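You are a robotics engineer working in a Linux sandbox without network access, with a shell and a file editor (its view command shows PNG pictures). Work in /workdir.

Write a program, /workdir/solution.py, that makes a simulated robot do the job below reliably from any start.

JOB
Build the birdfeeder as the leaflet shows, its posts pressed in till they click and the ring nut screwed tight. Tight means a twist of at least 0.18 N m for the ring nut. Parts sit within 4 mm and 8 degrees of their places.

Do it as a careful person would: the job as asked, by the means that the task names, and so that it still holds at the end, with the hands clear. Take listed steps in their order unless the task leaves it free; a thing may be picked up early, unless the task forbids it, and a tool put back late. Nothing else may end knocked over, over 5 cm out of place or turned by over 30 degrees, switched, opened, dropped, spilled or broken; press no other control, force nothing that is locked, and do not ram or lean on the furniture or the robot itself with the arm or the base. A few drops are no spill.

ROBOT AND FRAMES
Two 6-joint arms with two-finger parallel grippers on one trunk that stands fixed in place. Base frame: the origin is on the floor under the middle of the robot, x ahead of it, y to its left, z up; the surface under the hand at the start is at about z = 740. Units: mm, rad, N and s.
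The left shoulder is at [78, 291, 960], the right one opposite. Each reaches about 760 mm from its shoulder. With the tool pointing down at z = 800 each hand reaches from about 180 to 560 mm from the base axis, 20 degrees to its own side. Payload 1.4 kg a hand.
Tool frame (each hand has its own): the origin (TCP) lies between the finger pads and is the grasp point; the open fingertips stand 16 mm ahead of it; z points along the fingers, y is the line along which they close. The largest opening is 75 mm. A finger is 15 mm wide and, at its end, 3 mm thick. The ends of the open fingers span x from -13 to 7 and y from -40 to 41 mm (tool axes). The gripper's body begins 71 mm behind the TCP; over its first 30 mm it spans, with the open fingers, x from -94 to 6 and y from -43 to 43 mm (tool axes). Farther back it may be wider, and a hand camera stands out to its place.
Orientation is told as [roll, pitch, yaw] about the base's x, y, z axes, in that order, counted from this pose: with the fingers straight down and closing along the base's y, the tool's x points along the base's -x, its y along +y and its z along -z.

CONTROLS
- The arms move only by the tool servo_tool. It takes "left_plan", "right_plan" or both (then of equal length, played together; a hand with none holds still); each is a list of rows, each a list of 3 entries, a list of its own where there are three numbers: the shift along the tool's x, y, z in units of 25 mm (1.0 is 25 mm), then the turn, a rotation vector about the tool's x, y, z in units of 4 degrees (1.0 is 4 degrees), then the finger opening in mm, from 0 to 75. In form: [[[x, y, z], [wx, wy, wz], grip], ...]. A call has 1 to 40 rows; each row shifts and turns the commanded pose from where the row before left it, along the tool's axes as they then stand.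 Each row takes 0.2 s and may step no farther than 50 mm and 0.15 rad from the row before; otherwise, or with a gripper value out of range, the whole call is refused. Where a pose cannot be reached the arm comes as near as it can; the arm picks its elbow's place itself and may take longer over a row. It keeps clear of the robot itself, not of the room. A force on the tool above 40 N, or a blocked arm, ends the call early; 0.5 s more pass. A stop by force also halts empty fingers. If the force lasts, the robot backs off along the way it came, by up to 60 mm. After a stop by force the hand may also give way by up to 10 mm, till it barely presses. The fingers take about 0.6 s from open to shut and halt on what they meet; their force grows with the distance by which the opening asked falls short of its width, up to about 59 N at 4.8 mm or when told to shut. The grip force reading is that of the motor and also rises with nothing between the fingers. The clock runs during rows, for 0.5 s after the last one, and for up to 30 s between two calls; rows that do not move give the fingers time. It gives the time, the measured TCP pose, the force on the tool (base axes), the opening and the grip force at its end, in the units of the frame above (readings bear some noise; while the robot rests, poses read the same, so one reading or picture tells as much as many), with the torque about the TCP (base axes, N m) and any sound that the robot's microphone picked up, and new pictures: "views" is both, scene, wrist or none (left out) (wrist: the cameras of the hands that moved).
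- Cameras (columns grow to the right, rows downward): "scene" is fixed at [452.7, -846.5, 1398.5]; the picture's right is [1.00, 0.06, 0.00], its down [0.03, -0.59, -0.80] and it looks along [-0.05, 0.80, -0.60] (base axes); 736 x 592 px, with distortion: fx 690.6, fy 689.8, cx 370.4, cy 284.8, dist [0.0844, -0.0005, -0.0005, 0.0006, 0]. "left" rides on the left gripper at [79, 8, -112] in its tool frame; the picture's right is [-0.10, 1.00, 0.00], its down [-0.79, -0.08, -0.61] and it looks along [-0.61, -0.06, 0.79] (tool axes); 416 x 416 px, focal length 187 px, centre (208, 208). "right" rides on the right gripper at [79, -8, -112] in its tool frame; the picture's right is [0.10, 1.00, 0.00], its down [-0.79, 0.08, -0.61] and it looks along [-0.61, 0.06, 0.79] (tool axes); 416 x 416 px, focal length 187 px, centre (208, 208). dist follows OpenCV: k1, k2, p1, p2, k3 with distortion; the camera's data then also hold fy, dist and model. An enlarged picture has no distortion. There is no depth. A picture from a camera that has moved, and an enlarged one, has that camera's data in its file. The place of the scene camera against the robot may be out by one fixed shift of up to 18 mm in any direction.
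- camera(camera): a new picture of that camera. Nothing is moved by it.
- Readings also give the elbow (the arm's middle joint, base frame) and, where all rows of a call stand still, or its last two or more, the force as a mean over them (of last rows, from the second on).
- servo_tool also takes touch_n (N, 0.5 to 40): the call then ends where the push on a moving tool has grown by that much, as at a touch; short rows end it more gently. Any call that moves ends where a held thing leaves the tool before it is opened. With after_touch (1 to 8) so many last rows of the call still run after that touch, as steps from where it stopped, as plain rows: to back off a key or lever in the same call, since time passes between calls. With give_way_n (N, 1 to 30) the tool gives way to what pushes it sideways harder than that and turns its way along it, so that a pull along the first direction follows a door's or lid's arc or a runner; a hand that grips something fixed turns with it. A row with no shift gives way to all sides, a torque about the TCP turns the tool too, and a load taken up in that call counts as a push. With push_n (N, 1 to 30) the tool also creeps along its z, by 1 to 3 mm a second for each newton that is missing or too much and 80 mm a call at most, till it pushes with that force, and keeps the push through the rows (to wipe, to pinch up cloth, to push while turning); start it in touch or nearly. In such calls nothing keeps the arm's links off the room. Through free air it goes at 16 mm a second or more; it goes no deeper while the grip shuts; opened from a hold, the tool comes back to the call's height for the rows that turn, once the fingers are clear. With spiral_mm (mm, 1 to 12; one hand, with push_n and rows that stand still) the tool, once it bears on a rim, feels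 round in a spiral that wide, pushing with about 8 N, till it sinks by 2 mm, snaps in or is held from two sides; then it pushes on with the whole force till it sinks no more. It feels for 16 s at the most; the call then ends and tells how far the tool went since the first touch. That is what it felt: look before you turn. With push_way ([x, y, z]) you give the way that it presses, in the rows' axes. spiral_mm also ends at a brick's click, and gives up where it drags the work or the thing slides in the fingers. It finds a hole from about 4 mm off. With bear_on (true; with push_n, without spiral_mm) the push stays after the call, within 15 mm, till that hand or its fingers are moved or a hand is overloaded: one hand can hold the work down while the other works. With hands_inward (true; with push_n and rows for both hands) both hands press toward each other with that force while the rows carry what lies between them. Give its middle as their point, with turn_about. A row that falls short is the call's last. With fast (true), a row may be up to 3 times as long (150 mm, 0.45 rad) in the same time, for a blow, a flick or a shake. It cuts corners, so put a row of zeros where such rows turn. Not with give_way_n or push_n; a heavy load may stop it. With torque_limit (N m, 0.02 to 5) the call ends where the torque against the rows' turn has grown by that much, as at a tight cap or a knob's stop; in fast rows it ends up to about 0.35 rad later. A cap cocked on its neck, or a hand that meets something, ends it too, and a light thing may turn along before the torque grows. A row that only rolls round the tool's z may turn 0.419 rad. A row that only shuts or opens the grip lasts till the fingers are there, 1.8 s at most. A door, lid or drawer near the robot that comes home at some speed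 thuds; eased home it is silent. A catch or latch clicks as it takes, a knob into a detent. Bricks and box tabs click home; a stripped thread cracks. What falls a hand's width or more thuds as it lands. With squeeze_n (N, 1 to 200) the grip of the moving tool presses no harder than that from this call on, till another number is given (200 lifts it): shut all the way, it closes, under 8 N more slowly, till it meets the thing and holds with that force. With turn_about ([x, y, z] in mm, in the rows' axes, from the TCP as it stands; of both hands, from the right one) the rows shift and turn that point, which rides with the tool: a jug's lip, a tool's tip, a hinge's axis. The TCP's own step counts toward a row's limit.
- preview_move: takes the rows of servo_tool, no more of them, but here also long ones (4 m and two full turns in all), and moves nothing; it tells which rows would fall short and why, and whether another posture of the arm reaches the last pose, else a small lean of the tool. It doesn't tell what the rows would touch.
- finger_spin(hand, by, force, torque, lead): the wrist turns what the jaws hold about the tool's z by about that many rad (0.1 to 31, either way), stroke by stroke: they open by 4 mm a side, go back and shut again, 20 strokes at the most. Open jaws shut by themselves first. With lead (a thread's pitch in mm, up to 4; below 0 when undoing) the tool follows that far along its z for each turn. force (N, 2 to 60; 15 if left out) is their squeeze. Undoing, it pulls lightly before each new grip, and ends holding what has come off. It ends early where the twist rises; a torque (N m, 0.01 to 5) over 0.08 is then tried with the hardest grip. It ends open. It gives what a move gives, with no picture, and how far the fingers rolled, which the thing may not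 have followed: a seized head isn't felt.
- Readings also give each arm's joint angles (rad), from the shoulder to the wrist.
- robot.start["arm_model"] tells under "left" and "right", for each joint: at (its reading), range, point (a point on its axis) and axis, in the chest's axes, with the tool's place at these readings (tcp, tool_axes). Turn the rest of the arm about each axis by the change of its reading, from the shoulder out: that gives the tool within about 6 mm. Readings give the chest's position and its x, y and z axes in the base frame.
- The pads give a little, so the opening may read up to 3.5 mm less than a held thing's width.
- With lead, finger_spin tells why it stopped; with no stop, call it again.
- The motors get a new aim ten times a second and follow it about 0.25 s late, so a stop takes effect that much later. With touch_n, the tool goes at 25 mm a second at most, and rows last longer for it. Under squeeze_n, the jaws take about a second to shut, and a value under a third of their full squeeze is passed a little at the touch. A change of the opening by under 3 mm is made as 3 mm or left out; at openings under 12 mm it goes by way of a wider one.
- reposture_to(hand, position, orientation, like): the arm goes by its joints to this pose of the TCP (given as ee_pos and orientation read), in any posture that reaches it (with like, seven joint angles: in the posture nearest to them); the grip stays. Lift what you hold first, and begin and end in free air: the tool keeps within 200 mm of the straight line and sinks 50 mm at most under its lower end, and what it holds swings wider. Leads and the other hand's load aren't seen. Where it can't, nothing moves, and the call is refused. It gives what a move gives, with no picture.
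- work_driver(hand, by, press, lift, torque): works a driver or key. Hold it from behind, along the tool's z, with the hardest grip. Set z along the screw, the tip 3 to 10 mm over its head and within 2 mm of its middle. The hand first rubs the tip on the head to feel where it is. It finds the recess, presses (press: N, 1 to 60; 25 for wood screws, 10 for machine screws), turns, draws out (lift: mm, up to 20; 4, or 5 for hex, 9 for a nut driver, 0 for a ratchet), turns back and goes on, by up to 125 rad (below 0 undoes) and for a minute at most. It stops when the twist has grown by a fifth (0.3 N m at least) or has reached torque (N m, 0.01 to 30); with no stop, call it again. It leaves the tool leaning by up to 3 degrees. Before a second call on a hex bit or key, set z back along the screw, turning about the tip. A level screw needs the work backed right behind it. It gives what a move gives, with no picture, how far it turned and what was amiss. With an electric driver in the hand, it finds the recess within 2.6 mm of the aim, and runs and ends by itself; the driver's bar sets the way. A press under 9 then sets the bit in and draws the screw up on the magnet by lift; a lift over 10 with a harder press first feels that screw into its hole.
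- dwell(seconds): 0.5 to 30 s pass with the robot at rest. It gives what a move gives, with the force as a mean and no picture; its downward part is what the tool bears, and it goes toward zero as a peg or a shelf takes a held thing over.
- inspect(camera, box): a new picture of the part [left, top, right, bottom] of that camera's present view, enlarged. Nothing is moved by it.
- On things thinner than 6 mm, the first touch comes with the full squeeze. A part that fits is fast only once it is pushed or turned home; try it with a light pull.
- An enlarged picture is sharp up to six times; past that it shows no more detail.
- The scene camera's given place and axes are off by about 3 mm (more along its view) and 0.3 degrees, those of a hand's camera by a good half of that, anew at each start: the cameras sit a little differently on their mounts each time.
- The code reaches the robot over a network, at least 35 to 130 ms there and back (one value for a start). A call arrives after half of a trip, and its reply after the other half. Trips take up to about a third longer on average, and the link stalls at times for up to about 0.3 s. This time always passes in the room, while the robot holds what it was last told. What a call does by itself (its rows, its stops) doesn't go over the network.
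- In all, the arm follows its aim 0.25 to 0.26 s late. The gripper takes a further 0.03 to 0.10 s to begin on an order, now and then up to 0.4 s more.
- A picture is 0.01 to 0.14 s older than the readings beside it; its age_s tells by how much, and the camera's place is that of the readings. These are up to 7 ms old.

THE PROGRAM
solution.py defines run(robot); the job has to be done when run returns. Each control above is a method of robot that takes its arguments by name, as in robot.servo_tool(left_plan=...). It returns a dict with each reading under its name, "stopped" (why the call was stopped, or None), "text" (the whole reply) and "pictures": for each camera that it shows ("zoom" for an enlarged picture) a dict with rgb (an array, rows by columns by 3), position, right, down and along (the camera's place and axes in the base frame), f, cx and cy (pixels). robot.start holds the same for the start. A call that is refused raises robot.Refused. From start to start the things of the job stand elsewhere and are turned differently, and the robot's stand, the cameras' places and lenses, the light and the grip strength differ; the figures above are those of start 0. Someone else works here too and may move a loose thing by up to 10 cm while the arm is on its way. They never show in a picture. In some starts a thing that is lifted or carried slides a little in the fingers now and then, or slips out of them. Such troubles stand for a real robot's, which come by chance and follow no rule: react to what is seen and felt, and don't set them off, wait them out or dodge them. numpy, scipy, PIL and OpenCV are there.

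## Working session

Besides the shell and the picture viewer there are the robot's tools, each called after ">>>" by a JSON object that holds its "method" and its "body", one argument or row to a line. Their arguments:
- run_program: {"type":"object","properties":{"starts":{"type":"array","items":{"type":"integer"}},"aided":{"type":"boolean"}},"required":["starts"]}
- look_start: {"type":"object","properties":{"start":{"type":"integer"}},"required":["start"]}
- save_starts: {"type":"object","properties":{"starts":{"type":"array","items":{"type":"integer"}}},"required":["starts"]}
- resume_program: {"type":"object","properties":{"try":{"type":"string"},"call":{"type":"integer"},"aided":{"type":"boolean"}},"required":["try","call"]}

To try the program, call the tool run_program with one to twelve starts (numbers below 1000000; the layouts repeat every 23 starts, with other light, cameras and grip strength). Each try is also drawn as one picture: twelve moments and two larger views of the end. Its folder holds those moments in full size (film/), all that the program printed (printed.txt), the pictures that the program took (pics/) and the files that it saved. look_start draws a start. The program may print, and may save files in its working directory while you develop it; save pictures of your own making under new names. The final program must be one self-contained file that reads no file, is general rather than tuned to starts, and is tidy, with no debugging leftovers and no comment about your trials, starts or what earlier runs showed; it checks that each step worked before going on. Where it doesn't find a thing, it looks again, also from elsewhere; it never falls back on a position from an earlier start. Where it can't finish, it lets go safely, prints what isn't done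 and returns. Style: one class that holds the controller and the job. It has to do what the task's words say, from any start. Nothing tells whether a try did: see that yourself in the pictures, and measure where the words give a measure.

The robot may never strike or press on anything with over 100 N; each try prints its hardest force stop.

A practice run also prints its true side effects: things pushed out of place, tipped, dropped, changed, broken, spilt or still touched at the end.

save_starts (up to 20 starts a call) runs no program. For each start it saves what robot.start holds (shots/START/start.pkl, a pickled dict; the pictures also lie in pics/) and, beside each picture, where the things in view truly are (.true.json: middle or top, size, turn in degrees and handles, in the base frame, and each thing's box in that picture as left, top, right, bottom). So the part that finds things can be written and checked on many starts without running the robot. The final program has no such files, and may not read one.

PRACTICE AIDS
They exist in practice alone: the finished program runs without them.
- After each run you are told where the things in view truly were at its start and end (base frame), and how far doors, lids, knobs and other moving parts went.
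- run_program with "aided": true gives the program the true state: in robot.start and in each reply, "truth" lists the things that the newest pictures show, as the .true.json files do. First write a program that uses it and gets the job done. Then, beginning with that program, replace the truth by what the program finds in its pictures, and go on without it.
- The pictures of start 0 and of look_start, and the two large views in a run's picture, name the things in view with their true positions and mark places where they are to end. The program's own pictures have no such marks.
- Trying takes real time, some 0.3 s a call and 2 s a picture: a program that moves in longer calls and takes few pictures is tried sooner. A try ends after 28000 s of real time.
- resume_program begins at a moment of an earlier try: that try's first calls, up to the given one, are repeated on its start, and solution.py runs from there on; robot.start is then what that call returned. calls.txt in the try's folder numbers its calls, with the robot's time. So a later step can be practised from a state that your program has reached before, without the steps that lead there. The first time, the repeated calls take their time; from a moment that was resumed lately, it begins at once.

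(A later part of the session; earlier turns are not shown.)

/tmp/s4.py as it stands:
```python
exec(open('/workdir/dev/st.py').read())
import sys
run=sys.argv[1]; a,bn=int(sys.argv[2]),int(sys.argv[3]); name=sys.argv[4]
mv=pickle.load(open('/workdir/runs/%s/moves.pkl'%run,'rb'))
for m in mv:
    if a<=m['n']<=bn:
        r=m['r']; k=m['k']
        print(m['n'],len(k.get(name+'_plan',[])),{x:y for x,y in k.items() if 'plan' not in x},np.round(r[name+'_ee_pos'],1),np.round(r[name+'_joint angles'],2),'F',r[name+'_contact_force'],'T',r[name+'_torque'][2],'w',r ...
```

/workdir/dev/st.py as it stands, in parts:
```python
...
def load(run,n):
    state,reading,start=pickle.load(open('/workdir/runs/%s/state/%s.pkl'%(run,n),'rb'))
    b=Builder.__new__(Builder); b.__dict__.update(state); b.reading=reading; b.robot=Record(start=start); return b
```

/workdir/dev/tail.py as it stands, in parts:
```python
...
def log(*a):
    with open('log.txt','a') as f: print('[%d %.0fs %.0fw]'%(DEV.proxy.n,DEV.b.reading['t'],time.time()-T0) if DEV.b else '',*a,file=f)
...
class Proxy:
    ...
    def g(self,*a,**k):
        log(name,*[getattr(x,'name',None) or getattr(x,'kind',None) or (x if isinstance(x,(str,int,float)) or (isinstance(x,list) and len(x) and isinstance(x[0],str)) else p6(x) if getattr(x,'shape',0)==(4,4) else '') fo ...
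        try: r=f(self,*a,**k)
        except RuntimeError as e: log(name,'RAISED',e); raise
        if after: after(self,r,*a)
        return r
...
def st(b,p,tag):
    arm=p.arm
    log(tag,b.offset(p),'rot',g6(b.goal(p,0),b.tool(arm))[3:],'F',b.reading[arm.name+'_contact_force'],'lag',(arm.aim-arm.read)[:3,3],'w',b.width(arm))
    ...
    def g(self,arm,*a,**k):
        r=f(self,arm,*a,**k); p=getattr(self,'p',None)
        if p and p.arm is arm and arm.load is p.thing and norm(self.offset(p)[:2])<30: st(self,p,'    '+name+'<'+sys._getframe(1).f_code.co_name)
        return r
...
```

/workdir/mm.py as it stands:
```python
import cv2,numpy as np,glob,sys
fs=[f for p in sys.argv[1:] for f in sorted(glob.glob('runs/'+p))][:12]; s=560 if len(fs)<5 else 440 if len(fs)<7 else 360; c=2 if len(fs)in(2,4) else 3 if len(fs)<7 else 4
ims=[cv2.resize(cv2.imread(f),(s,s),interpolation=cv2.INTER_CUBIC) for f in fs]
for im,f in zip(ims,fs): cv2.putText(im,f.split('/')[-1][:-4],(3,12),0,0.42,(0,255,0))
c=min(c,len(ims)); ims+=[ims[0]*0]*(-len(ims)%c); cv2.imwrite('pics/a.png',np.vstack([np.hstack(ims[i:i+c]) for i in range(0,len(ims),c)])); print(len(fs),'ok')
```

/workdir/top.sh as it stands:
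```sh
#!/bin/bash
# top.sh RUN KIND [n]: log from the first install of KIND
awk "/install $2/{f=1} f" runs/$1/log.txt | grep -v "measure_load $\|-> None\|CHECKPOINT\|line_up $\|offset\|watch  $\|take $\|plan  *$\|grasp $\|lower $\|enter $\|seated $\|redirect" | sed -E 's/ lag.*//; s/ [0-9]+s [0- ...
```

```bash
cd /workdir && cat dev/tail.py | cut -c1-260; cat dev/st.py; cat dev/rp.py
```

```text
# ================= dev =================
import pickle, time, os, traceback, sys
np.set_printoptions(precision=2,suppress=True,linewidth=170)
T0=time.time()
DEV=Record(b=None,proxy=None,views=[],moves=[])
def log(*a):
    with open('log.txt','a') as f: print('[%d %.0fs %.0fw]'%(DEV.proxy.n,DEV.b.reading['t'],time.time()-T0) if DEV.b else '',*a,file=f)
def draw(v,items,scale=1,obstacles=()):
    im=cv2.resize(v.rgb[...,::-1],None,fx=scale,fy=scale,interpolation=cv2.INTER_CUBIC)
    for sh,T in items:
        P,uv,n=samples(v,sh,T,obstacles)
        if not len(P): continue
        d,w=nearest_edges(v,uv,n,2)
        for p,dd,ww in zip((uv+0.5)*scale-0.5,d,w):
            cv2.circle(im,tuple(np.round(p*16).astype(int).tolist()),14,(255,255,0) if abs(dd)<1.2 and ww>0.2 else (255,0,255),-1,cv2.LINE_AA,4)
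    return im
def ty(T):
    z=T[:3,2]; y=T[:3,1]; yaw=np.arctan2(-y[0],y[1]); return '%d/%d/%d'%(np.degrees(yaw),np.degrees(np.arctan2(z[0]*cos(yaw)+z[1]*sin(yaw),-z[2])),np.degrees(np.arcsin(y[2])))
def g6(a,b): 
    g=gap(a,b); return np.r_[g[:3],np.degrees(g[3:])]
def p6(T): return np.r_[T[:3,3],np.degrees(turn_of(T))].round(1)
class Proxy:
    def __init__(s,robot,n=0): s._r=robot; s.n=n; s.start=robot.start; s.Refused=robot.Refused; s.truth=robot.start.get('truth')
    def __getattr__(s,name):
        f=getattr(s._r,name)
        def call(**k):
            s.n+=1; r=f(**k)
            if r.get('truth'): s.truth=r['truth']
            if name not in('inspect','camera'):
                extra=[l for l in r['text'].split('\n') if l.split(':')[0].strip() not in r and l.strip()]
                snd={k2:v for k2,v in r.items() if (not k2.startswith(('left','right','chest','t','pictures')) or 'reach' in k2 or 'slip' in k2 or 'slid' in k2) and v}
                snd={k2:v for k2,v in snd.items() if not k2.startswith(('stopped in','hardest','stops so'))}
                if snd or extra: log('   reply',str(snd)[:260],extra)
                DEV.moves.append(dict(n=s.n,name=name,k=k,aims=[a.aim for a in DEV.b.arms],r={a:b for a,b in r.items() if a not in('pictures','text','truth')}))
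            return r
        return call
_fit=fit; _locate=locate
def locate(views,shape,start,spread,obstacles=(),*a,**k):
    r=_locate(views,shape,start,spread,obstacles,*a,**k); kind=([n for n,s in SHAPES.items() if np.allclose(s.low,shape.low)]+['barrel' if shape is BARREL else 'capped' if shape is CAPPED_CROWN else 'crown'])[0]; who=sys._getframe(1).f_code.co_name
    if who not in('<genexpr>','<listcomp>'):
        log('  fit',who,kind,'q%.2f'%r.quality,r.count,g6(start,r.pose)); [keep(v,kind,shape,r,obstacles,who,i) for i,v in enumerate(views)]
    return r
def keep(v,kind,shape,r,obstacles,who,i=0):
    os.makedirs('v',exist_ok=True); name='v/%04d_%s_%s_%d'%(DEV.proxy.n,who,kind,i)
    while os.path.exists(name+'.jpg'): name+='b'
    cv2.imwrite(name+'.jpg',draw(v,[(shape,r.pose)],1,obstacles))
    pickle.dump(dict(png=cv2.imencode('.png',v.rgb)[1],f=v.f,centre=v.centre,camera=v.camera,balls=v.balls,pose=r.pose,quality=r.quality,count=r.count,kind=kind,things=[(t.kind,t.pose) for t in DEV.b.things if t.grip is None],obstacles=[([n for n,s in SHAPES.i
def checkpoint(tag=''):
    b=DEV.b; os.makedirs('state',exist_ok=True); log('CHECKPOINT',tag)
    pickle.dump(({k:v for k,v in b.__dict__.items() if k not in('robot','reading')},{k:v for k,v in b.reading.items() if k!='pictures'},DEV.proxy.start),open('state/%d.pkl'%DEV.proxy.n,'wb'))
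    pickle.dump(DEV.moves,open('moves.pkl','wb'))
    print(DEV.proxy.n,b.reading['t'],*b.reading['left_ee_pos'],*b.reading['right_ee_pos'],file=open('state/index.txt','a'))
def begin(robot):
    DEV.proxy=Proxy(robot)
    if robot.start['t']>0.01:
        def far(l):
            v=[float(x) for x in l.split()[1:]]; return abs(v[0]-robot.start['t'])+norm(np.r_[robot.start['left_ee_pos'],robot.start['right_ee_pos']]-v[1:])
        import glob
        _,folder,n=min(((far(l),f.split('/')[3],l.split()[0]) for f in sorted(glob.glob('/workdir/runs/*/state/index.txt'))[::-1] for l in open(f)),key=lambda x:x[0])
        state,reading,start=pickle.load(open('/workdir/runs/%s/state/%s.pkl'%(folder,n),'rb'))
        b=Builder.__new__(Builder); b.__dict__.update(state); b.robot=DEV.proxy; b.reading={**reading,**{k:v for k,v in robot.start.items() if k in reading}}; DEV.proxy.start=start; DEV.proxy.n=int(n); DEV.b=b
        log('resumed',folder,n,reading['t'],[g6(pose(reading[a.name+'_ee_pos']),pose(b.reading[a.name+'_ee_pos']))[:3] for a in b.arms])
        return b,True
    DEV.b=Builder(DEV.proxy); return DEV.b,False
def wrap(name,after=None):
    f=getattr(Builder,name)
    def g(self,*a,**k):
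        log(name,*[getattr(x,'name',None) or getattr(x,'kind',None) or (x if isinstance(x,(str,int,float)) or (isinstance(x,list) and len(x) and isinstance(x[0],str)) else p6(x) if getattr(x,'shape',0)==(4,4) else '') for x in a])
        try: r=f(self,*a,**k)
        except RuntimeError as e: log(name,'RAISED',e); raise
        if after: after(self,r,*a)
        return r
    setattr(Builder,name,g)
_identify=Builder.identify
def identify(self,arm,kind,rough):
    got=[]; global fit; f=fit
    def spy(*a,**k): r=_fit(*a,**k); got.append((r,a[0][0])); return r
    fit=spy
    try: r=_identify(self,arm,kind,rough)
    finally: fit=f
    if got:
        x,v=max(got,key=lambda g:g[0].count*g[0].quality**2+1000*hasattr(g[0],'score')); keep(v,kind,FULL_RACK if kind=='rack' else SHAPES[kind],x,self.standing(),'id')
        log('  identify',kind,'OK' if r else 'no','s%.2f/%.2f q%.2f'%(rough[0].score,getattr(x,'score',-1),x.quality),x.count,p6(x.pose))
    else: log('  identify',kind,'nothing',p6(rough[0].pose))
    return r
Builder.identify=identify
for name in ('scan','search','calibrate','refind'): wrap(name)
NO_REFIND=True

def after_plan(b,r,*a):
    if r.value==-np.inf: return log('  no plan')
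    log('  plan',r.arm.name,'v%.1f'%r.value,r.thing.pose[:2,3],ty(r.thing.pose@r.pick),'->',r.place[:2,3],ty(b.base.pose@r.place@r.grip),'rel',r.release,'grip',r.grip[:3,3])
wrap('plan',after_plan)
wrap('grasp',lambda b,r,p:log('  held',b.width(p.arm),g6(inv(p.grip),inv(p.thing.grip))))
wrap('line_up',lambda b,r,p:log('  offset',b.offset(p)))

def st(b,p,tag):
    arm=p.arm
    log(tag,b.offset(p),'rot',g6(b.goal(p,0),b.tool(arm))[3:],'F',b.reading[arm.name+'_contact_force'],'lag',(arm.aim-arm.read)[:3,3],'w',b.width(arm))
def spy(name):
    f=getattr(Builder,name)
    def g(self,arm,*a,**k):
        r=f(self,arm,*a,**k); p=getattr(self,'p',None)
        if p and p.arm is arm and arm.load is p.thing and norm(self.offset(p)[:2])<30: st(self,p,'    '+name+'<'+sys._getframe(1).f_code.co_name)
        return r
    setattr(Builder,name,g)
for name in ('creep','glide','step'): spy(name)
for name in ('enter','lower','press','let_go','set_down'): wrap(name,lambda b,r,*p:log('  ->',r))
wrap('watch',lambda b,r,p,g:log('  NO EYE',len(g)) if p.eye is None else log('  eye',(b.base.pose@p.eye)[:3,3]-(b.base.pose@p.place)[:3,3],ty(b.tool(b.other(p.arm)))))
wrap('measure_load',lambda b,r,p:st(b,p,'  seen %s'%r))
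exec(open('/workdir/dev/off.py').read())
exec(compile(''.join(open(f).read() for f in sorted(glob.glob('/workdir/src/[e-z]_*.py'))),'class','exec'))
def load(run,n):
    state,reading,start=pickle.load(open('/workdir/runs/%s/state/%s.pkl'%(run,n),'rb'))
    b=Builder.__new__(Builder); b.__dict__.update(state); b.reading=reading; b.robot=Record(start=start); return b
"""replay a recorded run: b=at(run,state,n) gives a Builder whose robot returns the recorded replies from call n+1 on"""
exec(open('/workdir/dev/st.py').read())
def g6(a,b):
    g=gap(a,b); return np.r_[g[:3],np.degrees(g[3:])]
class Fake:
    Refused=KeyError
    def __init__(s,run,start):
        s.run=run; s.start=start; s.dir='/workdir/runs/'+run
        s.moves={m['n']:m for m in pickle.load(open(s.dir+'/moves.pkl','rb'))}
        calls=[l.split() for l in open(s.dir+'/calls.txt') if l.split()[0].isdigit()]
        pc=[int(c[0]) for c in calls if c[3] in('inspect','camera')]
        fs=sorted((f for f in glob.glob(s.dir+'/pics/*.png') if not f.split('/')[-1].startswith('000')),key=lambda f:int(f.split('/')[-1].split('_')[0]))
        assert len(pc)>=len(fs),(len(pc),len(fs))
        s.pics=dict(zip(pc[-len(fs):],fs)); s.n=0
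    def picture(s,n):
        f=s.pics[n]; d=json.load(open(f[:-3]+'json')); d['rgb']=cv2.imread(f)[...,::-1].copy(); return d
    def servo_tool(s,**k):
        s.n+=1; return {'stopped':None,'text':'',**s.moves[s.n]['r']}
    def camera(s,camera,box=None):
        s.n+=1; p=s.picture(s.n); return {'pictures':{'zoom':p,camera:p}}
    inspect=camera
def at(run,state,n=None):
    b=load(run,state); b.robot=Fake(run,b.robot.start); goto(b,state if n is None else n); return b
def goto(b,n):
    f=b.robot; f.n=n; m=f.moves[max(k for k in f.moves if k<=n)]; b.note({'stopped':None,'text':'',**m['r']})
def tiles(ims,per=4,size=400):
    ims=[cv2.resize(i,(size,size),interpolation=cv2.INTER_AREA) for i in ims]; ims+=[ims[0]*0]*(-len(ims)%per)
    cv2.imwrite('/workdir/pics/a.png',np.vstack([np.hstack(ims[k:k+per]) for k in range(0,len(ims),per)]))
def bright(v,g=0.55): return Record(**{**vars(v),'rgb':(255*(v.rgb/255.)**g).astype(np.uint8)})
```

```bash
cd /workdir && cat > /tmp/r1.py <<'E'
exec(open('/workdir/dev/st.py').read())
import re,os
for d in sorted(glob.glob('/workdir/runs/04[5-9]_*')+glob.glob('/workdir/runs/050_*')):
    run=d.split('/')[-1]
    if not os.path.exists(d+'/log.txt'): continue
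    L=open(d+'/log.txt').read().split('\n')
    ns=[int(l[1:].split()[0]) for l in L if 'CHECKPOINT lined roof' in l]
    ends=[int(l[1:].split()[0]) for l in L if 'CHECKPOINT placed roof' in l]
    if not ns or not ends: continue
    try: b=load(run,ns[-1])
    except Exception as e: print(run,e); continue
    p=b.task; mv=pickle.load(open(d+'/moves.pkl','rb'))
    hd=lambda g: np.degrees(np.arctan2(g[1,1],g[0,1]))%90
    ws=[m['r'][p.arm.name+'_width'] for m in mv if ns[-1]-14<=m['n']<=ends[-1]]
    ws=[w for w in ws if w<31]
    stops=[l.split('glide<lower')[1].split(']')[0].split()[-1] for l in L if 'glide<lower' in l and ns[-1]<int(l[1:].split()[0])<=ends[-1]]
    print(run,'plan %.1f meas %.1f (mod22.5 %.1f)'%(hd(p.grip),hd(p.thing.grip),hd(p.thing.grip)%22.5),'tilt %.0f'%np.degrees(np.arccos(-p.grip[2,2])),sorted(set(ws),key=ws.index),stops)
E
python3 /tmp/r1.py
```

```text
047_start6 plan 60.0 meas 60.3 (mod22.5 15.3) tilt 35 [29.0] []
048_start0 plan 45.0 meas 45.1 (mod22.5 0.1) tilt 34 [29.0] []
048_start11 plan 30.0 meas 30.1 (mod22.5 7.6) tilt 36 [28.6] []
048_start2 plan 30.0 meas 30.3 (mod22.5 7.8) tilt 35 [28.9, 28.6] []
048_start4 plan 0.0 meas 0.3 (mod22.5 0.3) tilt 34 [28.3] []
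048_start6 plan 60.0 meas 60.0 (mod22.5 15.0) tilt 35 [29.0] []
048_start7 plan 45.0 meas 45.3 (mod22.5 0.3) tilt 35 [28.8] []
049_start0 plan 75.0 meas 74.8 (mod22.5 7.3) tilt 34 [28.5, 28.3] []
049_start1 plan 0.0 meas 0.1 (mod22.5 0.1) tilt 35 [29.3] []
049_start10 plan 0.0 meas 0.1 (mod22.5 0.1) tilt 35 [29.3] []
049_start11 plan 45.0 meas 45.0 (mod22.5 0.0) tilt 35 [29.0] []
049_start2 plan 75.0 meas 75.1 (mod22.5 7.6) tilt 24 [29.4] []
049_start3 plan 45.0 meas 45.6 (mod22.5 0.6) tilt 35 [28.6, 28.1, 28.3] []
049_start4 plan 75.0 meas 75.0 (mod22.5 7.5) tilt 35 [29.2] []
049_start5 plan 45.0 meas 44.9 (mod22.5 22.4) tilt 45 [29.3] []
049_start6 plan 60.0 meas 59.8 (mod22.5 14.8) tilt 35 [28.7, 28.4] []
049_start7 plan 0.0 meas 90.0 (mod22.5 22.5) tilt 35 [29.5] []
049_start8 plan 75.0 meas 75.0 (mod22.5 7.5) tilt 35 [29.3] []
049_start9 plan 60.0 meas 59.2 (mod22.5 14.2) tilt 35 [28.2] []
050_start23 plan 15.0 meas 15.7 (mod22.5 15.7) tilt 35 [28.5, 28.1] ['0.33']
050_start24 plan 90.0 meas 0.2 (mod22.5 0.2) tilt 35 [29.2] ['0.39']
050_start27 plan 75.0 meas 75.1 (mod22.5 7.6) tilt 35 [29.2] ['15.78', '1.6', '0.83']
050_start28 plan 45.0 meas 45.8 (mod22.5 0.8) tilt 45 [29.0, 28.8, 28.2] ['38.37', '31.22', '30.1', '2.72']
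050_start29 plan 60.0 meas 59.6 (mod22.5 14.6) tilt 35 [28.9, 28.7] ['-0.09']
050_start30 plan 0.0 meas 0.1 (mod22.5 0.1) tilt 35 [29.4, 29.1] ['16.96', '0.95']
050_start31 plan 75.0 meas 74.6 (mod22.5 7.1) tilt 35 [29.1] ['1.05']
050_start32 plan 30.0 meas 34.1 (mod22.5 11.6) tilt 45 [28.4] ['14.9', '3.6', '0.82']
050_start33 plan 0.0 meas 89.6 (mod22.5 22.1) tilt 35 [29.4] ['1.63']
050_start34 plan 45.0 meas 44.9 (mod22.5 22.4) tilt 35 [29.0, 28.9] ['17.', '2.4', '1.57', '0.45']
```

```bash
cd /workdir && ./top.sh 050_start25 perch 135 160
```

```text
[506] install perch
[506] search ['base', 'rack', 'perch'] 
[506] plan perch
[506] plan left v12.1 [265.5 22.7] 42/0/0 -> [0. 107.] -100/0/0 rel 0.0 grip [0.5 -0.0 44.0]
[506] plan perch
[506] plan left v12.7 [265.5 22.7] -137/24/0 -> [-107. 0.] -10/23/0 rel 0.0 grip [2.5 -0.0 45.5]
[506] plan perch
[506] plan left v8.5 [265.5 22.7] 42/-11/0 -> [-0. -107.] 79/-11/0 rel 0.0 grip [1.9 -0.0 44.9]
[506] plan perch
[506] plan left v13.3 [265.5 22.7] -137/24/0 -> [107. -0.] -10/23/0 rel 0.0 grip [2.5 -0.0 45.5]
[509] fit measure perch q0.9 70 [4.5 3.3 -0.1 -0.2 -0.8 0.7]
[512] fit measure perch q0.8 62 [0.1 0.7 -0.5 -0.1 -0.3 -0.1]
[516] held 11.2 [0.1 0. 0.3 0. -0. 0.]
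[520] fit fit_feeder base q0.7 357 [11.5 1.8 0.8 -0.2 -0.1 0.2]
[522] fit fit_feeder base q0.9 190 [-9.9 -0.1 -1.1 0.1 0.1 -0.2]
[522] eye [-209.3 -275.9 161.8] 19/49/0
[523] fit fit_feeder base q0.7 170 [0.3 -0.1 0.7 -0.0 -0. -0.0]
[524] fit fit_feeder base q0.9 86 [0.1 0.0 0.1 0. 0. -0.0]
[524] seen None [-3.7 12.7 34.1] rot [-0.4 0.1 -0.2] F [2.0, -0.9, -0.4]
[525] step<line_up [-1.4 3.7 25.5] rot [-0.2 -0.3 -0.0] F [-0.1, -0.4, 0.8]
[526] fit fit_feeder base q0.7 163 [2.1 0.5 0.1 -0.0 -0.0 0.1]
[527] fit fit_feeder base q0.9 79 [0.1 0.0 0.0 -0.0 -0.0 -0.0]
[527] seen None [-2.8 7.5 25.1] rot [-0.2 -0.3 0.1] F [-0.1, -0.4, 0.8]
[528] step<enter [-0.0 9.1 17.2] rot [0.3 0.5 0.2] F [-6.0, 0.8, 0.5]
[529] fit fit_feeder base q0.8 157 [-0.5 0.1 -0.0 -0.0 -0. -0.0]
[530] fit fit_feeder base q0.8 65 [0.0 -0.0 0.0 0. -0.0 -0.]
[530] seen None [-0.0 10.1 16.7] rot [0.2 0.3 0.2] F [-6.0, 0.8, 0.5]
[531] step<enter [0.7 4.1 17.4] rot [-0.0 0.0 0.1] F [-3.0, 0.1, 1.8]
[532] fit fit_feeder base q0.8 163 [2.4 -0.8 0.5 -0.0 0.0 -0.0]
[533] fit fit_feeder base q0.9 69 [0.0 -0.0 0.0 -0. -0. 0.]
[533] seen None [1.1 8.1 17.] rot [-0.1 -0.1 0.1] F [-3.0, 0.1, 1.8]
[534] step<enter [-0.2 10.3 12.5] rot [-0.0 0.7 0.0] F [5.7, -0.6, -2.2]
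[535] fit fit_feeder base q0.7 150 [-0.4 -0.7 0.7 0.0 -0.0 -0.1]
[536] fit fit_feeder base q0.9 64 [0.0 0.0 0.1 0. -0. 0.0]
[536] seen None [1.1 11.7 10.4] rot [0.0 0.8 0.0] F [5.7, -0.6, -2.2]
[537] step<enter [0.5 5.9 17.] rot [-0.1 -0.2 -0.0] F [4.1, -0.4, -0.7]
[538] fit fit_feeder base q0.8 159 [-0.5 -0.8 0.4 0.0 -0.0 -0.0]
[539] fit fit_feeder base q0.8 64 [0.1 -0.0 0.0 -0. -0.0 -0.0]
[539] seen None [0.9 7.3 17.1] rot [-0.0 -0.4 0.0] F [4.1, -0.4, -0.7]
[540] step<enter [0.6 8.6 16.1] rot [0.1 0.4 -0.0] F [0.9, 0.3, 0.2]
[541] fit fit_feeder base q0.8 161 [0.4 -0.4 -0.1 0. -0.0 -0.1]
[542] fit fit_feeder base q0.9 66 [-0. -0.0 0.0 0. -0.0 0.]
[542] seen None [1.3 10.9 15.9] rot [0.0 0.4 0.1] F [0.9, 0.3, 0.2]
[543] step<enter [0.7 6.7 17.8] rot [-0.1 -0.0 -0.0] F [4.1, 0.7, -0.9]
[544] fit fit_feeder base q0.8 163 [0.1 -0.1 -0.1 -0.0 0. -0.0]
[545] fit fit_feeder base q0.8 65 [0.0 0. 0.0 0.0 -0. 0.]
[545] seen None [0.8 8.2 16.9] rot [-0.2 -0.2 0.0] F [4.1, 0.7, -0.9]
[546] step<enter [0.2 9.5 16.8] rot [0.0 0.0 -0.0] F [4.7, 0.5, 1.2]
[547] fit fit_feeder base q0.7 149 [-2.0 0.5 -0.0 -0. -0.0 -0.0]
[548] fit fit_feeder base q0.9 67 [0.0 -0.0 0.0 0.0 0. -0.]
[548] seen None [0.2 9.3 17.0] rot [0.0 -0.0 0.0] F [4.7, 0.5, 1.2]
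[549] step<enter [-0.2 6.8 17.8] rot [-0.0 -0.0 -0.0] F [-3.9, 0.8, -1.1]
[550] fit fit_feeder base q0.7 154 [0.8 -0.0 0.7 0.0 -0.0 -0.0]
[551] fit fit_feeder base q0.9 69 [0.0 0.0 0.0 -0.0 -0.0 0.0]
[551] seen None [-0.8 8.6 18.3] rot [-0.2 -0.3 -0.1] F [-3.9, 0.8, -1.1]
[552] step<enter [-0.3 7.4 18.2] rot [-0.1 0.1 -0.1] F [4.1, -1.2, 1.1]
[553] fit fit_feeder base q0.7 161 [0.8 0.3 -0.2 -0.0 -0.0 -0.0]
[554] fit fit_feeder base q0.9 69 [-0.0 -0.1 0.0 -0. 0. 0.0]
[554] seen None [-0.5 9.8 16.8] rot [-0.1 0.2 -0.0] F [4.1, -1.2, 1.1]
[555] step<enter [-0.3 6.4 18.4] rot [-0.1 0.0 -0.1] F [-0.7, 0.0, 1.4]
[556] fit fit_feeder base q0.7 155 [0.5 -0.2 -0.2 -0.0 0.0 -0.0]
[557] fit fit_feeder base q0.8 67 [-0. 0. 0.0 0. -0.0 0.]
[557] seen None [0.0 8.7 18.2] rot [-0.0 -0.0 -0.0] F [-0.7, 0.0, 1.4]
[558] step<enter [-0.5 8.4 17.1] rot [-0.0 0.1 -0.0] F [5.3, 0.3, 3.7]
[559] fit fit_feeder base q0.7 145 [-1.3 0.1 0.2 -0.0 -0.0 -0.0]
[560] fit fit_feeder base q0.9 68 [0.0 -0.0 -0.0 0.0 -0. 0.0]
[560] seen None [-0.2 9.1 16.9] rot [-0.1 0.1 -0.] F [5.3, 0.3, 3.7]
[561] step<enter [0.1 5.3 17.3] rot [0.0 -0.0 -0.1] F [2.0, 1.8, 3.6]
[562] fit fit_feeder base q0.7 155 [1.5 -0.7 0.1 0.0 -0.0 -0.0]
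[563] fit fit_feeder base q0.9 64 [-0.0 -0.0 0.0 0.0 0. 0.0]
[563] seen None [0.6 8.6 17.0] rot [-0.1 -0.1 -0.0] F [2.0, 1.8, 3.6]
[564] step<enter [0.3 7.4 17.0] rot [-0.1 0.0 -0.1] F [1.8, -0.3, 4.7]
[565] fit fit_feeder base q0.7 154 [-0.1 0.2 -0.0 -0.0 -0.0 -0.0]
[566] fit fit_feeder base q0.9 65 [-0.0 0.0 -0.0 0. -0. 0.]
[566] seen None [-0.3 8.9 16.9] rot [-0.2 -0.0 -0.2] F [1.8, -0.3, 4.7]
[567] step<enter [0.3 7.5 17.2] rot [0.1 0.1 0.0] F [2.7, -0.2, 4.2]
[568] fit fit_feeder base q0.8 160 [-0.1 0.2 -0.0 0. -0.0 -0.0]
[569] fit fit_feeder base q0.9 65 [0.0 0. -0.0 0. -0.0 0.0]
[569] seen None [-0.0 8.8 16.8] rot [-0.1 0.1 0.1] F [2.7, -0.2, 4.2]
[570] step<enter [0.1 8.3 17.3] rot [-0.0 0.2 0.0] F [4.1, -0.7, 4.4]
[571] fit fit_feeder base q0.7 147 [-0.9 0.2 0.2 0. -0.0 -0.0]
[572] fit fit_feeder base q0.9 67 [0.0 -0.0 -0.0 -0. 0. -0.0]
[572] seen None [0.4 9.2 16.9] rot [-0.1 0.1 0.1] F [4.1, -0.7, 4.4]
[573] step<enter [0.0 8.1 17.2] rot [-0.0 0.3 0.1] F [5.1, -1.0, 4.4]
[574] fit fit_feeder base q0.7 150 [-0.0 -0.3 -0.0 -0.0 0. -0.0]
[575] fit fit_feeder base q0.9 67 [-0.0 -0.0 -0.0 0. 0. 0.0]
[575] seen None [0.4 9.7 16.9] rot [-0.1 0.2 0.1] F [5.1, -1.0, 4.4]
[576] step<enter [0.5 5.5 17.6] rot [-0.0 -0.1 0.0] F [4.2, 0.1, 4.2]
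[577] fit fit_feeder base q0.7 158 [0.5 0.2 0.5 0.0 -0.0 -0.0]
[578] fit fit_feeder base q0.9 65 [-0.0 -0.0 -0. 0. -0. 0.0]
[578] seen None [0.3 7.7 16.9] rot [-0.4 -0.1 0.1] F [4.2, 0.1, 4.2]
[579] step<enter [0.4 6.3 17.0] rot [0.0 0.0 -0.1] F [-0.8, 1.8, 4.0]
[580] fit fit_feeder base q0.7 158 [1.1 -0.5 -0.1 0.0 -0.0 -0.1]
[581] fit fit_feeder base q0.8 65 [-0.0 0.0 -0.0 0.0 0. 0.0]
[581] seen None [1.0 9.2 17.1] rot [0.0 -0.0 -0.0] F [-0.8, 1.8, 4.0]
[582] step<enter [-0.7 7.3 17.1] rot [-0.3 -0.1 -0.1] F [3.1, 0.1, 5.6]
[583] fit fit_feeder base q0.8 152 [-1.1 0.4 0.0 0.0 -0.0 -0.0]
[584] fit fit_feeder base q0.9 65 [0. -0.0 -0.0 -0.0 0. -0.0]
[584] seen None [-0.8 7.8 16.8] rot [-0.3 -0.1 -0.0] F [3.1, 0.1, 5.6]
[585] step<enter [-0.3 8.3 17.0] rot [-0.0 0.1 -0.1] F [3.3, 0.1, 6.1]
[586] fit fit_feeder base q0.8 156 [-0.6 0.2 0.0 0.0 -0.0 -0.]
[587] fit fit_feeder base q0.9 66 [-0.0 -0.0 -0.0 -0.0 0. 0.]
[587] seen None [-0.6 9.6 16.8] rot [-0.2 0.2 -0.1] F [3.3, 0.1, 6.1]
[588] step<enter [0.4 5.3 16.9] rot [0.1 0.0 -0.2] F [-0.6, 1.4, 4.6]
[589] fit fit_feeder base q0.7 156 [1.2 -0.9 0.0 -0.0 0.0 -0.1]
[590] fit fit_feeder base q0.9 66 [-0.0 -0. -0.0 -0. 0. -0.]
[590] seen None [1.0 8.3 17.1] rot [-0.0 -0.1 -0.1] F [-0.6, 1.4, 4.6]
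[591] step<enter [0.6 6.6 17.4] rot [-0.3 -0.0 -0.2] F [1.8, 2.0, 5.0]
[592] fit fit_feeder base q0.7 160 [0.4 0.3 0.2 0.0 -0.0 -0.0]
[593] fit fit_feeder base q0.9 65 [0.0 -0.0 -0.0 0. 0. 0.0]
[593] seen None [0.4 8.7 16.8] rot [-0.3 -0.0 -0.0] F [1.8, 2.0, 5.0]
[594] step<enter [-0.6 7.6 17.3] rot [-0.2 0.2 0.2] F [2.0, 0.7, 5.1]
[595] fit fit_feeder base q0.7 157 [-0.1 0.1 0.2 0.0 -0.0 -0.0]
[596] fit fit_feeder base q0.9 66 [-0.0 0.0 -0.0 0.0 0. 0.0]
[596] seen None [-0.6 9.1 16.9] rot [-0.3 0.1 0.2] F [2.0, 0.7, 5.1]
[597] step<enter [-0.2 8.4 16.9] rot [-0.0 0.2 0.1] F [2.3, 2.0, 6.3]
[598] fit fit_feeder base q0.8 153 [-1. 0.0 -0.3 0.0 -0.0 -0.0]
[599] fit fit_feeder base q0.9 67 [0.0 0.0 -0.0 0.0 -0. 0.]
[599] seen None [-0.2 9.3 16.8] rot [-0.2 0.2 0.1] F [2.3, 2.0, 6.3]
[600] step<enter [0.6 7.6 17.1] rot [-0.0 0.0 0.1] F [4.8, 1.5, 7.1]
[600] enter RAISED the perch does not go in
[600] install RAISED the perch does not go in
[602] TROUBLE the perch does not go in []
[603] glide<reach [1.7 9.9 33.5] rot [-0.0 0.1 0.2] F [5.7, -1.1, -1.9]
[603] install perch
[603] find_base right
[605] fit find_base base q0.8 710 [-15.4 3.8 -0.5 0.0 0.0 0.2]
[605] -> True
[608] fit fit_feeder base q0.8 357 [2.2 -1.7 -0.6 -0.2 -0.0 -0.3]
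[610] fit fit_feeder base q0.8 600 [-0.6 1.9 -0.5 0.0 0.0 0.0]
[610] eye [-185.2 -278.4 185.2] 56/49/0
[611] fit fit_feeder base q0.8 164 [0.0 -0.0 0.1 -0.0 0. -0.0]
[612] fit fit_feeder base q0.9 229 [-0.3 -0.3 -0.0 0.0 0.0 0.0]
[612] seen None [2.4 4.0 32.8] rot [1.1 -0.2 -0.4] F [-0.8, 0.1, 1.8]
[613] step<line_up [0.6 0.2 24.4] rot [0.3 0.3 -0.1] F [-3.1, 0.2, 1.5]
```

```bash
cd /workdir && python3 /tmp/s4.py 050_start25 517 550 left | cut -c1-200; grep -n "^\[5[2-4][0-9] " runs/050_start25/log.txt | grep "step<" | sed 's/.*lag/lag/' | head -12; ls runs/050_start25/v | grep "^05[23]" | head -20; python3 mm.py '050_start25/v/0520*jpg' '050_start25/v/0522*jpg' '050_start25/v/0529*jpg' '050_start25/v/0530*jpg'
```

```text
517 4 {} [265.3  19.1 806.7] [0.71 0.46 0.   2.05 0.57 1.35 1.48] F [2.3, -1.3, -2.0] T 0.02 w 11.2
518 2 {} [265.6  19.  838.7] [0.71 0.39 0.   2.01 0.69 1.35 1.48] F [-0.7, -0.3, -2.2] T -0.02 w 11.2
519 22 {} [571.2 115.9 835.8] [0.2  1.24 0.   0.51 1.33 1.35 1.6 ] F [3.5, -0.8, -0.2] T -0.01 w 11.2
521 0 {} [570.7 116.  835.1] [0.2  1.24 0.   0.51 1.33 1.35 1.6 ] F [2.0, -0.9, -0.4] T -0.02 w 11.2
525 1 {} [578.  116.8 826.3] [0.2  1.3  0.   0.43 1.34 1.35 1.61] F [-0.1, -0.4, 0.8] T 0.01 w 11.2
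528 1 {} [576.  119.7 817.5] [0.19 1.3  0.   0.45 1.33 1.36 1.61] F [-6.0, 0.8, 0.5] T 0.0 w 11.2
531 4 {} [580.4 119.9 817.7] [0.19 1.38 0.   0.3  1.4  1.36 1.6 ] F [-3.0, 0.1, 1.8] T 0.01 w 11.2
534 4 {} [577.  119.3 812.8] [0.19 1.36 0.   0.36 1.38 1.35 1.6 ] F [5.7, -0.6, -2.2] T -0.02 w 11.2
537 4 {} [580.1 118.2 818.9] [0.19 1.34 0.   0.37 1.36 1.35 1.6 ] F [4.1, -0.4, -0.7] T -0.03 w 11.2
540 4 {} [577.5 117.9 817.5] [0.2  1.36 0.   0.33 1.39 1.36 1.6 ] F [0.9, 0.3, 0.2] T -0.05 w 11.2
543 4 {} [579.3 117.  819. ] [0.2  1.36 0.   0.34 1.38 1.35 1.6 ] F [4.1, 0.7, -0.9] T 0.0 w 11.2
546 4 {} [576.6 116.7 818.1] [0.2  1.31 0.   0.43 1.34 1.36 1.6 ] F [4.7, 0.5, 1.2] T 0.0 w 11.2
549 4 {} [577.2 116.4 818.5] [0.2  1.31 0.   0.43 1.34 1.36 1.6 ] F [-3.9, 0.8, -1.1] T -0.06 w 11.2
lag [ 0.28 -0.15 -1.8 ] w 11.2
lag [ 0.54  0.18 -1.9 ] w 11.2
lag [-0.65 -0.38 -1.76] w 11.2
lag [ 1.35 -0.42  2.67] w 11.2
lag [ 0.4  -0.59  1.81] w 11.2
lag [ 0.82 -0.56  2.49] w 11.2
lag [ 0.79 -1.    1.7 ] w 11.2
lag [ 1.77 -1.03  2.01] w 11.2
lag [ 1.52 -0.83  1.24] w 11.2
0520_fit_feeder_base_0.jpg
0520_fit_feeder_base_0.pkl
0522_fit_feeder_base_0.jpg
0522_fit_feeder_base_0.pkl
0523_fit_feeder_base_0.jpg
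0523_fit_feeder_base_0.pkl
0524_fit_feeder_base_0.jpg
0524_fit_feeder_base_0.pkl
0526_fit_feeder_base_0.jpg
0526_fit_feeder_base_0.pkl
0527_fit_feeder_base_0.jpg
0527_fit_feeder_base_0.pkl
0529_fit_feeder_base_0.jpg
0529_fit_feeder_base_0.pkl
0530_fit_feeder_base_0.jpg
0530_fit_feeder_base_0.pkl
0532_fit_feeder_base_0.jpg
0532_fit_feeder_base_0.pkl
0533_fit_feeder_base_0.jpg
0533_fit_feeder_base_0.pkl
4 ok
```

```bash
cd /workdir && ./top.sh 050_start25 perch 1000 150 | tail -n +136 | grep -v "fit fit_feeder base q0.[789]\|step<enter" | awk '!/seen None/ || (c++%4==0)' | head -100
```

```text
[615] seen None [-0.4 2.5 23.9] rot [-0.2 0.4 0.5] F [-3.1, 0.2, 1.5]
[625] glide<enter [-0.6 -2.1 9.7] rot [-0.2 0.0 -0.3] F [-0.9, 0.2, 1.0]
[626] glide<lower [-0.5 -1.3 0.4] rot [-0.3 0.0 -0.2] F [-0.7, 1.1, 9.2]
[626] let_go base
[630] fit seated perch q0.9 65 [-0.3 -0.3 0.6 0.1 -0.0 0.1]
[630] -> True
[630] install perch
[630] search ['base', 'rack', 'perch'] 
[630] plan perch
[630] plan right v11.1 [261.6 -298.5] 49/11/0 -> [-107. 0.] -11/12/0 rel 0.0 grip [-1.1 -0.0 45.1]
[630] plan perch
[630] plan left v3.1 [257.3 -116.6] -34/-11/0 -> [-0. -107.] 78/-11/0 rel 0.0 grip [37.9 -0.0 44.9]
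[630] plan perch
[630] plan left v11.3 [257.3 -116.6] -34/0/0 -> [107. -0.] -11/0/0 rel 0.0 grip [-0.5 -0.0 44.]
[633] fit measure perch q0.9 77 [3.4 5.2 -0.3 0.1 -0.7 0.9]
[636] fit measure perch q0.9 69 [1.6 0.2 -1.0 -0.5 -0.0 0.1]
[638] fit measure perch q0.8 65 [-0.2 -0.4 -0.7 -0.4 -0.0 -0.1]
[642] held 11.2 [-0.1 0. 0.2 0. 0. -0.]
[646] fit fit_feeder base q0.5 200 [10.9 -0.7 2.4 0.4 -0.7 0.3]
[646] line_up RAISED the base was not where it had been
[646] line_up RAISED the base was not where it had been
[646] install RAISED the base was not where it had been
[648] TROUBLE the base was not where it had been []
[648] install perch
[648] find_base right
[650] fit find_base base q0.8 728 [-2.2 0.4 -0.9 0.0 0.0 0.3]
[650] -> True
[653] NO EYE 0
[654] seen None [-2.5 1.4 36.0] rot [-0.8 -1.2 -0.4] F [-5.2, 0.7, 0.2]
[655] step<line_up [0.1 -0.2 25.3] rot [0.0 -0.4 -0.2] F [1.6, 0.5, 0.2]
[659] reply {'stopped': "stopped in row 3 (left hand): the force on the tool changed by as much as was asked; the commanded pose now lies on the row's
[659] glide<enter [0.0 2.3 17.8] rot [0.0 0.6 0.2] F [-4.6, -0.5, 0.5]
[663] seen None [0.4 0.9 19.5] rot [-0.0 -0.4 0.3] F [2.0, -0.8, 0.1]
[668] glide<enter [0.1 0.1 9.0] rot [-0.0 -0.1 -0.0] F [0.3, -0.4, 0.7]
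[669] glide<lower [0.2 0.2 4.3] rot [0.0 -0.0 -0.0] F [3.7, -0.7, 11.2]
[671] glide<lower [1.3 0.7 3.7] rot [0.3 0.1 -0.1] F [6.4, -1.1, 14.5]
[673] glide<lower [1.2 1.6 3.4] rot [0.5 0.3 -0.2] F [0.4, -0.7, 14.3]
[675] glide<lower [1.4 1.7 3.1] rot [0.5 0.3 -0.2] F [6.7, -0.7, 17.9]
[677] glide<lower [0.7 1.7 2.8] rot [0.6 0.2 -0.3] F [3.9, -0.4, 18.5]
[679] reply {'stopped': "stopped in row 2 (left hand): the force on the tool changed by as much as was asked; the commanded pose now lies on the row's
[679] glide<lower [1.8 2.3 5.7] rot [0.8 0.2 -0.1] F [6.4, -0.4, 4.0]
[680] lower RAISED the perch does not slide home
[680] install RAISED the perch does not slide home
[682] TROUBLE the perch does not slide home []
[683] glide<reach [1.3 1.7 36.6] rot [0.6 0.1 -0.1] F [5.2, -0.4, -1.0]
[683] install perch
[683] find_base right
[685] fit find_base base q0.8 740 [-1.4 0.7 -0.9 0.0 0.0 0.2]
[685] -> True
[688] NO EYE 0
[690] step<line_up [0.0 -1.2 26.6] rot [0.1 -0.5 0.0] F [-8.0, 0.4, 1.1]
[691] seen None [-0.6 -1.2 27.9] rot [0. -0.6 0.0] F [-8.0, 0.4, 1.1]
[696] reply {'stopped': "stopped in row 3 (left hand): the force on the tool changed by as much as was asked; the commanded pose now lies on the row's
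[696] glide<enter [-0.3 0.2 24.2] rot [0.0 -0.0 -0.1] F [-2.5, 0.4, 0.5]
[699] reply {'stopped': "stopped in row 2 (left hand): the force on the tool changed by as much as was asked; the commanded pose now lies on the row's
[699] glide<enter [-0.2 1.7 25.1] rot [0.0 0.0 -0.1] F [-5.5, -0.2, 0.9]
[701] seen None [0.2 -1. 23.5] rot [-0.0 -0.2 -0.0] F [7.2, -0.8, 9.3]
[702] reply {'stopped': "stopped in row 2 (left hand): the force on the tool changed by as much as was asked; the commanded pose now lies on the row's
[702] glide<enter [0.2 -0.2 25.3] rot [0. -0.1 -0.1] F [-5.5, 0.3, 1.4]
[705] reply {'stopped': "stopped in row 2 (left hand): the force on the tool changed by as much as was asked; the commanded pose now lies on the row's
[705] glide<enter [0.5 0.1 25.] rot [0.0 -0.0 -0.1] F [-5.0, 1.3, 0.9]
[708] reply {'stopped': "stopped in row 2 (left hand): the force on the tool changed by as much as was asked; the commanded pose now lies on the row's
[708] glide<enter [0.5 0.2 25.1] rot [0.0 -0.0 -0.1] F [-6.1, 0.8, 1.0]
[711] reply {'stopped': "stopped in row 3 (left hand): the force on the tool changed by as much as was asked; the commanded pose now lies on the row's
[711] glide<enter [1.0 0.5 24.9] rot [-0.0 -0.1 -0.0] F [-0.6, -0.6, 1.2]
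[713] seen None [0.5 -0.3 23.8] rot [-0.0 -0.2 -0.0] F [2.7, -0.1, 8.3]
[714] reply {'stopped': "stopped in row 2 (left hand): the force on the tool changed by as much as was asked; the commanded pose now lies on the row's
[714] glide<enter [1.1 1.1 24.4] rot [-0.0 -0.0 -0.1] F [-7.5, 1.0, 0.7]
[717] reply {'stopped': "stopped in row 2 (left hand): the force on the tool changed by as much as was asked; the commanded pose now lies on the row's
[717] glide<enter [1.3 0.1 25.4] rot [-0.0 -0.3 -0.0] F [-5.4, 0.0, 0.8]
[720] reply {'stopped': "stopped in row 3 (left hand): the force on the tool changed by as much as was asked; the commanded pose now lies on the row's
[720] glide<enter [1.0 -1.0 25.8] rot [-0.0 -0.5 -0.1] F [-1.1, -0.6, 1.5]
[723] reply {'stopped': "stopped in row 3 (left hand): the force on the tool changed by as much as was asked; the commanded pose now lies on the row's
[723] glide<enter [0.9 -0.2 25.2] rot [0.0 -0.2 -0.1] F [-5.4, 1.7, 1.3]
[725] seen None [0.9 -1.0 23.9] rot [-0.1 -0.4 -0.0] F [0.7, -0.4, 7.6]
[726] reply {'stopped': "stopped in row 3 (left hand): the force on the tool changed by as much as was asked; the commanded pose now lies on the row's
[726] glide<enter [1.4 -0.1 25.7] rot [-0.0 -0.4 -0.0] F [-5.1, 0.7, 0.3]
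[729] reply {'stopped': "stopped in row 3 (left hand): the force on the tool changed by as much as was asked; the commanded pose now lies on the row's
[729] glide<enter [0.5 -0.0 25.1] rot [0.0 -0.2 -0.0] F [-5.9, 1.9, 2.6]
[732] reply {'stopped': "stopped in row 3 (left hand): the force on the tool changed by as much as was asked; the commanded pose now lies on the row's
[732] glide<enter [1.7 -0.6 25.6] rot [-0.0 -0.4 -0.1] F [-5.8, 1.6, 0.8]
[735] reply {'stopped': "stopped in row 3 (left hand): the force on the tool changed by as much as was asked; the commanded pose now lies on the row's
[735] glide<enter [0.7 0.0 25.4] rot [-0.1 -0.4 -0.1] F [-1.3, 0.9, 1.0]
[737] seen None [1.1 -1.6 24.0] rot [-0.1 -0.6 -0.1] F [7.2, -1.8, 9.5]
[738] reply {'stopped': "stopped in row 3 (left hand): the force on the tool changed by as much as was asked; the commanded pose now lies on the row's
[738] glide<enter [1.4 -0.1 25.1] rot [-0.0 -0.5 -0.2] F [-5.4, 0.1, 1.3]
[741] reply {'stopped': "stopped in row 3 (left hand): the force on the tool changed by as much as was asked; the commanded pose now lies on the row's
[741] glide<enter [1.5 0.0 24.8] rot [-0.1 -0.4 -0.1] F [-5.1, 0.9, 2.2]
[744] reply {'stopped': "stopped in row 2 (left hand): the force on the tool changed by as much as was asked; the commanded pose now lies on the row's
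[744] glide<enter [1.8 -0.4 25.5] rot [-0.1 -0.5 -0.1] F [1.5, 0.5, 0.8]
[747] reply {'stopped': "stopped in row 3 (left hand): the force on the tool changed by as much as was asked; the commanded pose now lies on the row's
[747] glide<enter [1.8 -0.5 25.0] rot [-0.0 -0.4 -0.1] F [-6.3, 2.0, 1.6]
[749] seen None [1.2 -0.6 23.8] rot [-0.1 -0.4 -0.1] F [2.2, -0.8, 7.5]
[750] reply {'stopped': "stopped in row 2 (left hand): the force on the tool changed by as much as was asked; the commanded pose now lies on the row's
[750] glide<enter [1.1 0.6 25.2] rot [0.0 -0.3 -0.1] F [-4.2, 0.0, 1.3]
[753] reply {'stopped': "stopped in row 2 (left hand): the force on the tool changed by as much as was asked; the commanded pose now lies on the row's
[753] glide<enter [1.2 -0.4 25.0] rot [-0.1 -0.6 -0.2] F [-0.8, -0.4, 0.8]
[756] reply {'stopped': "stopped in row 3 (left hand): the force on the tool changed by as much as was asked; the commanded pose now lies on the row's
[756] glide<enter [1.2 -0.2 25.1] rot [-0.1 -0.6 -0.1] F [0.4, 0.9, 2.3]
[759] reply {'stopped': "stopped in row 3 (left hand): the force on the tool changed by as much as was asked; the commanded pose now lies on the row's
```

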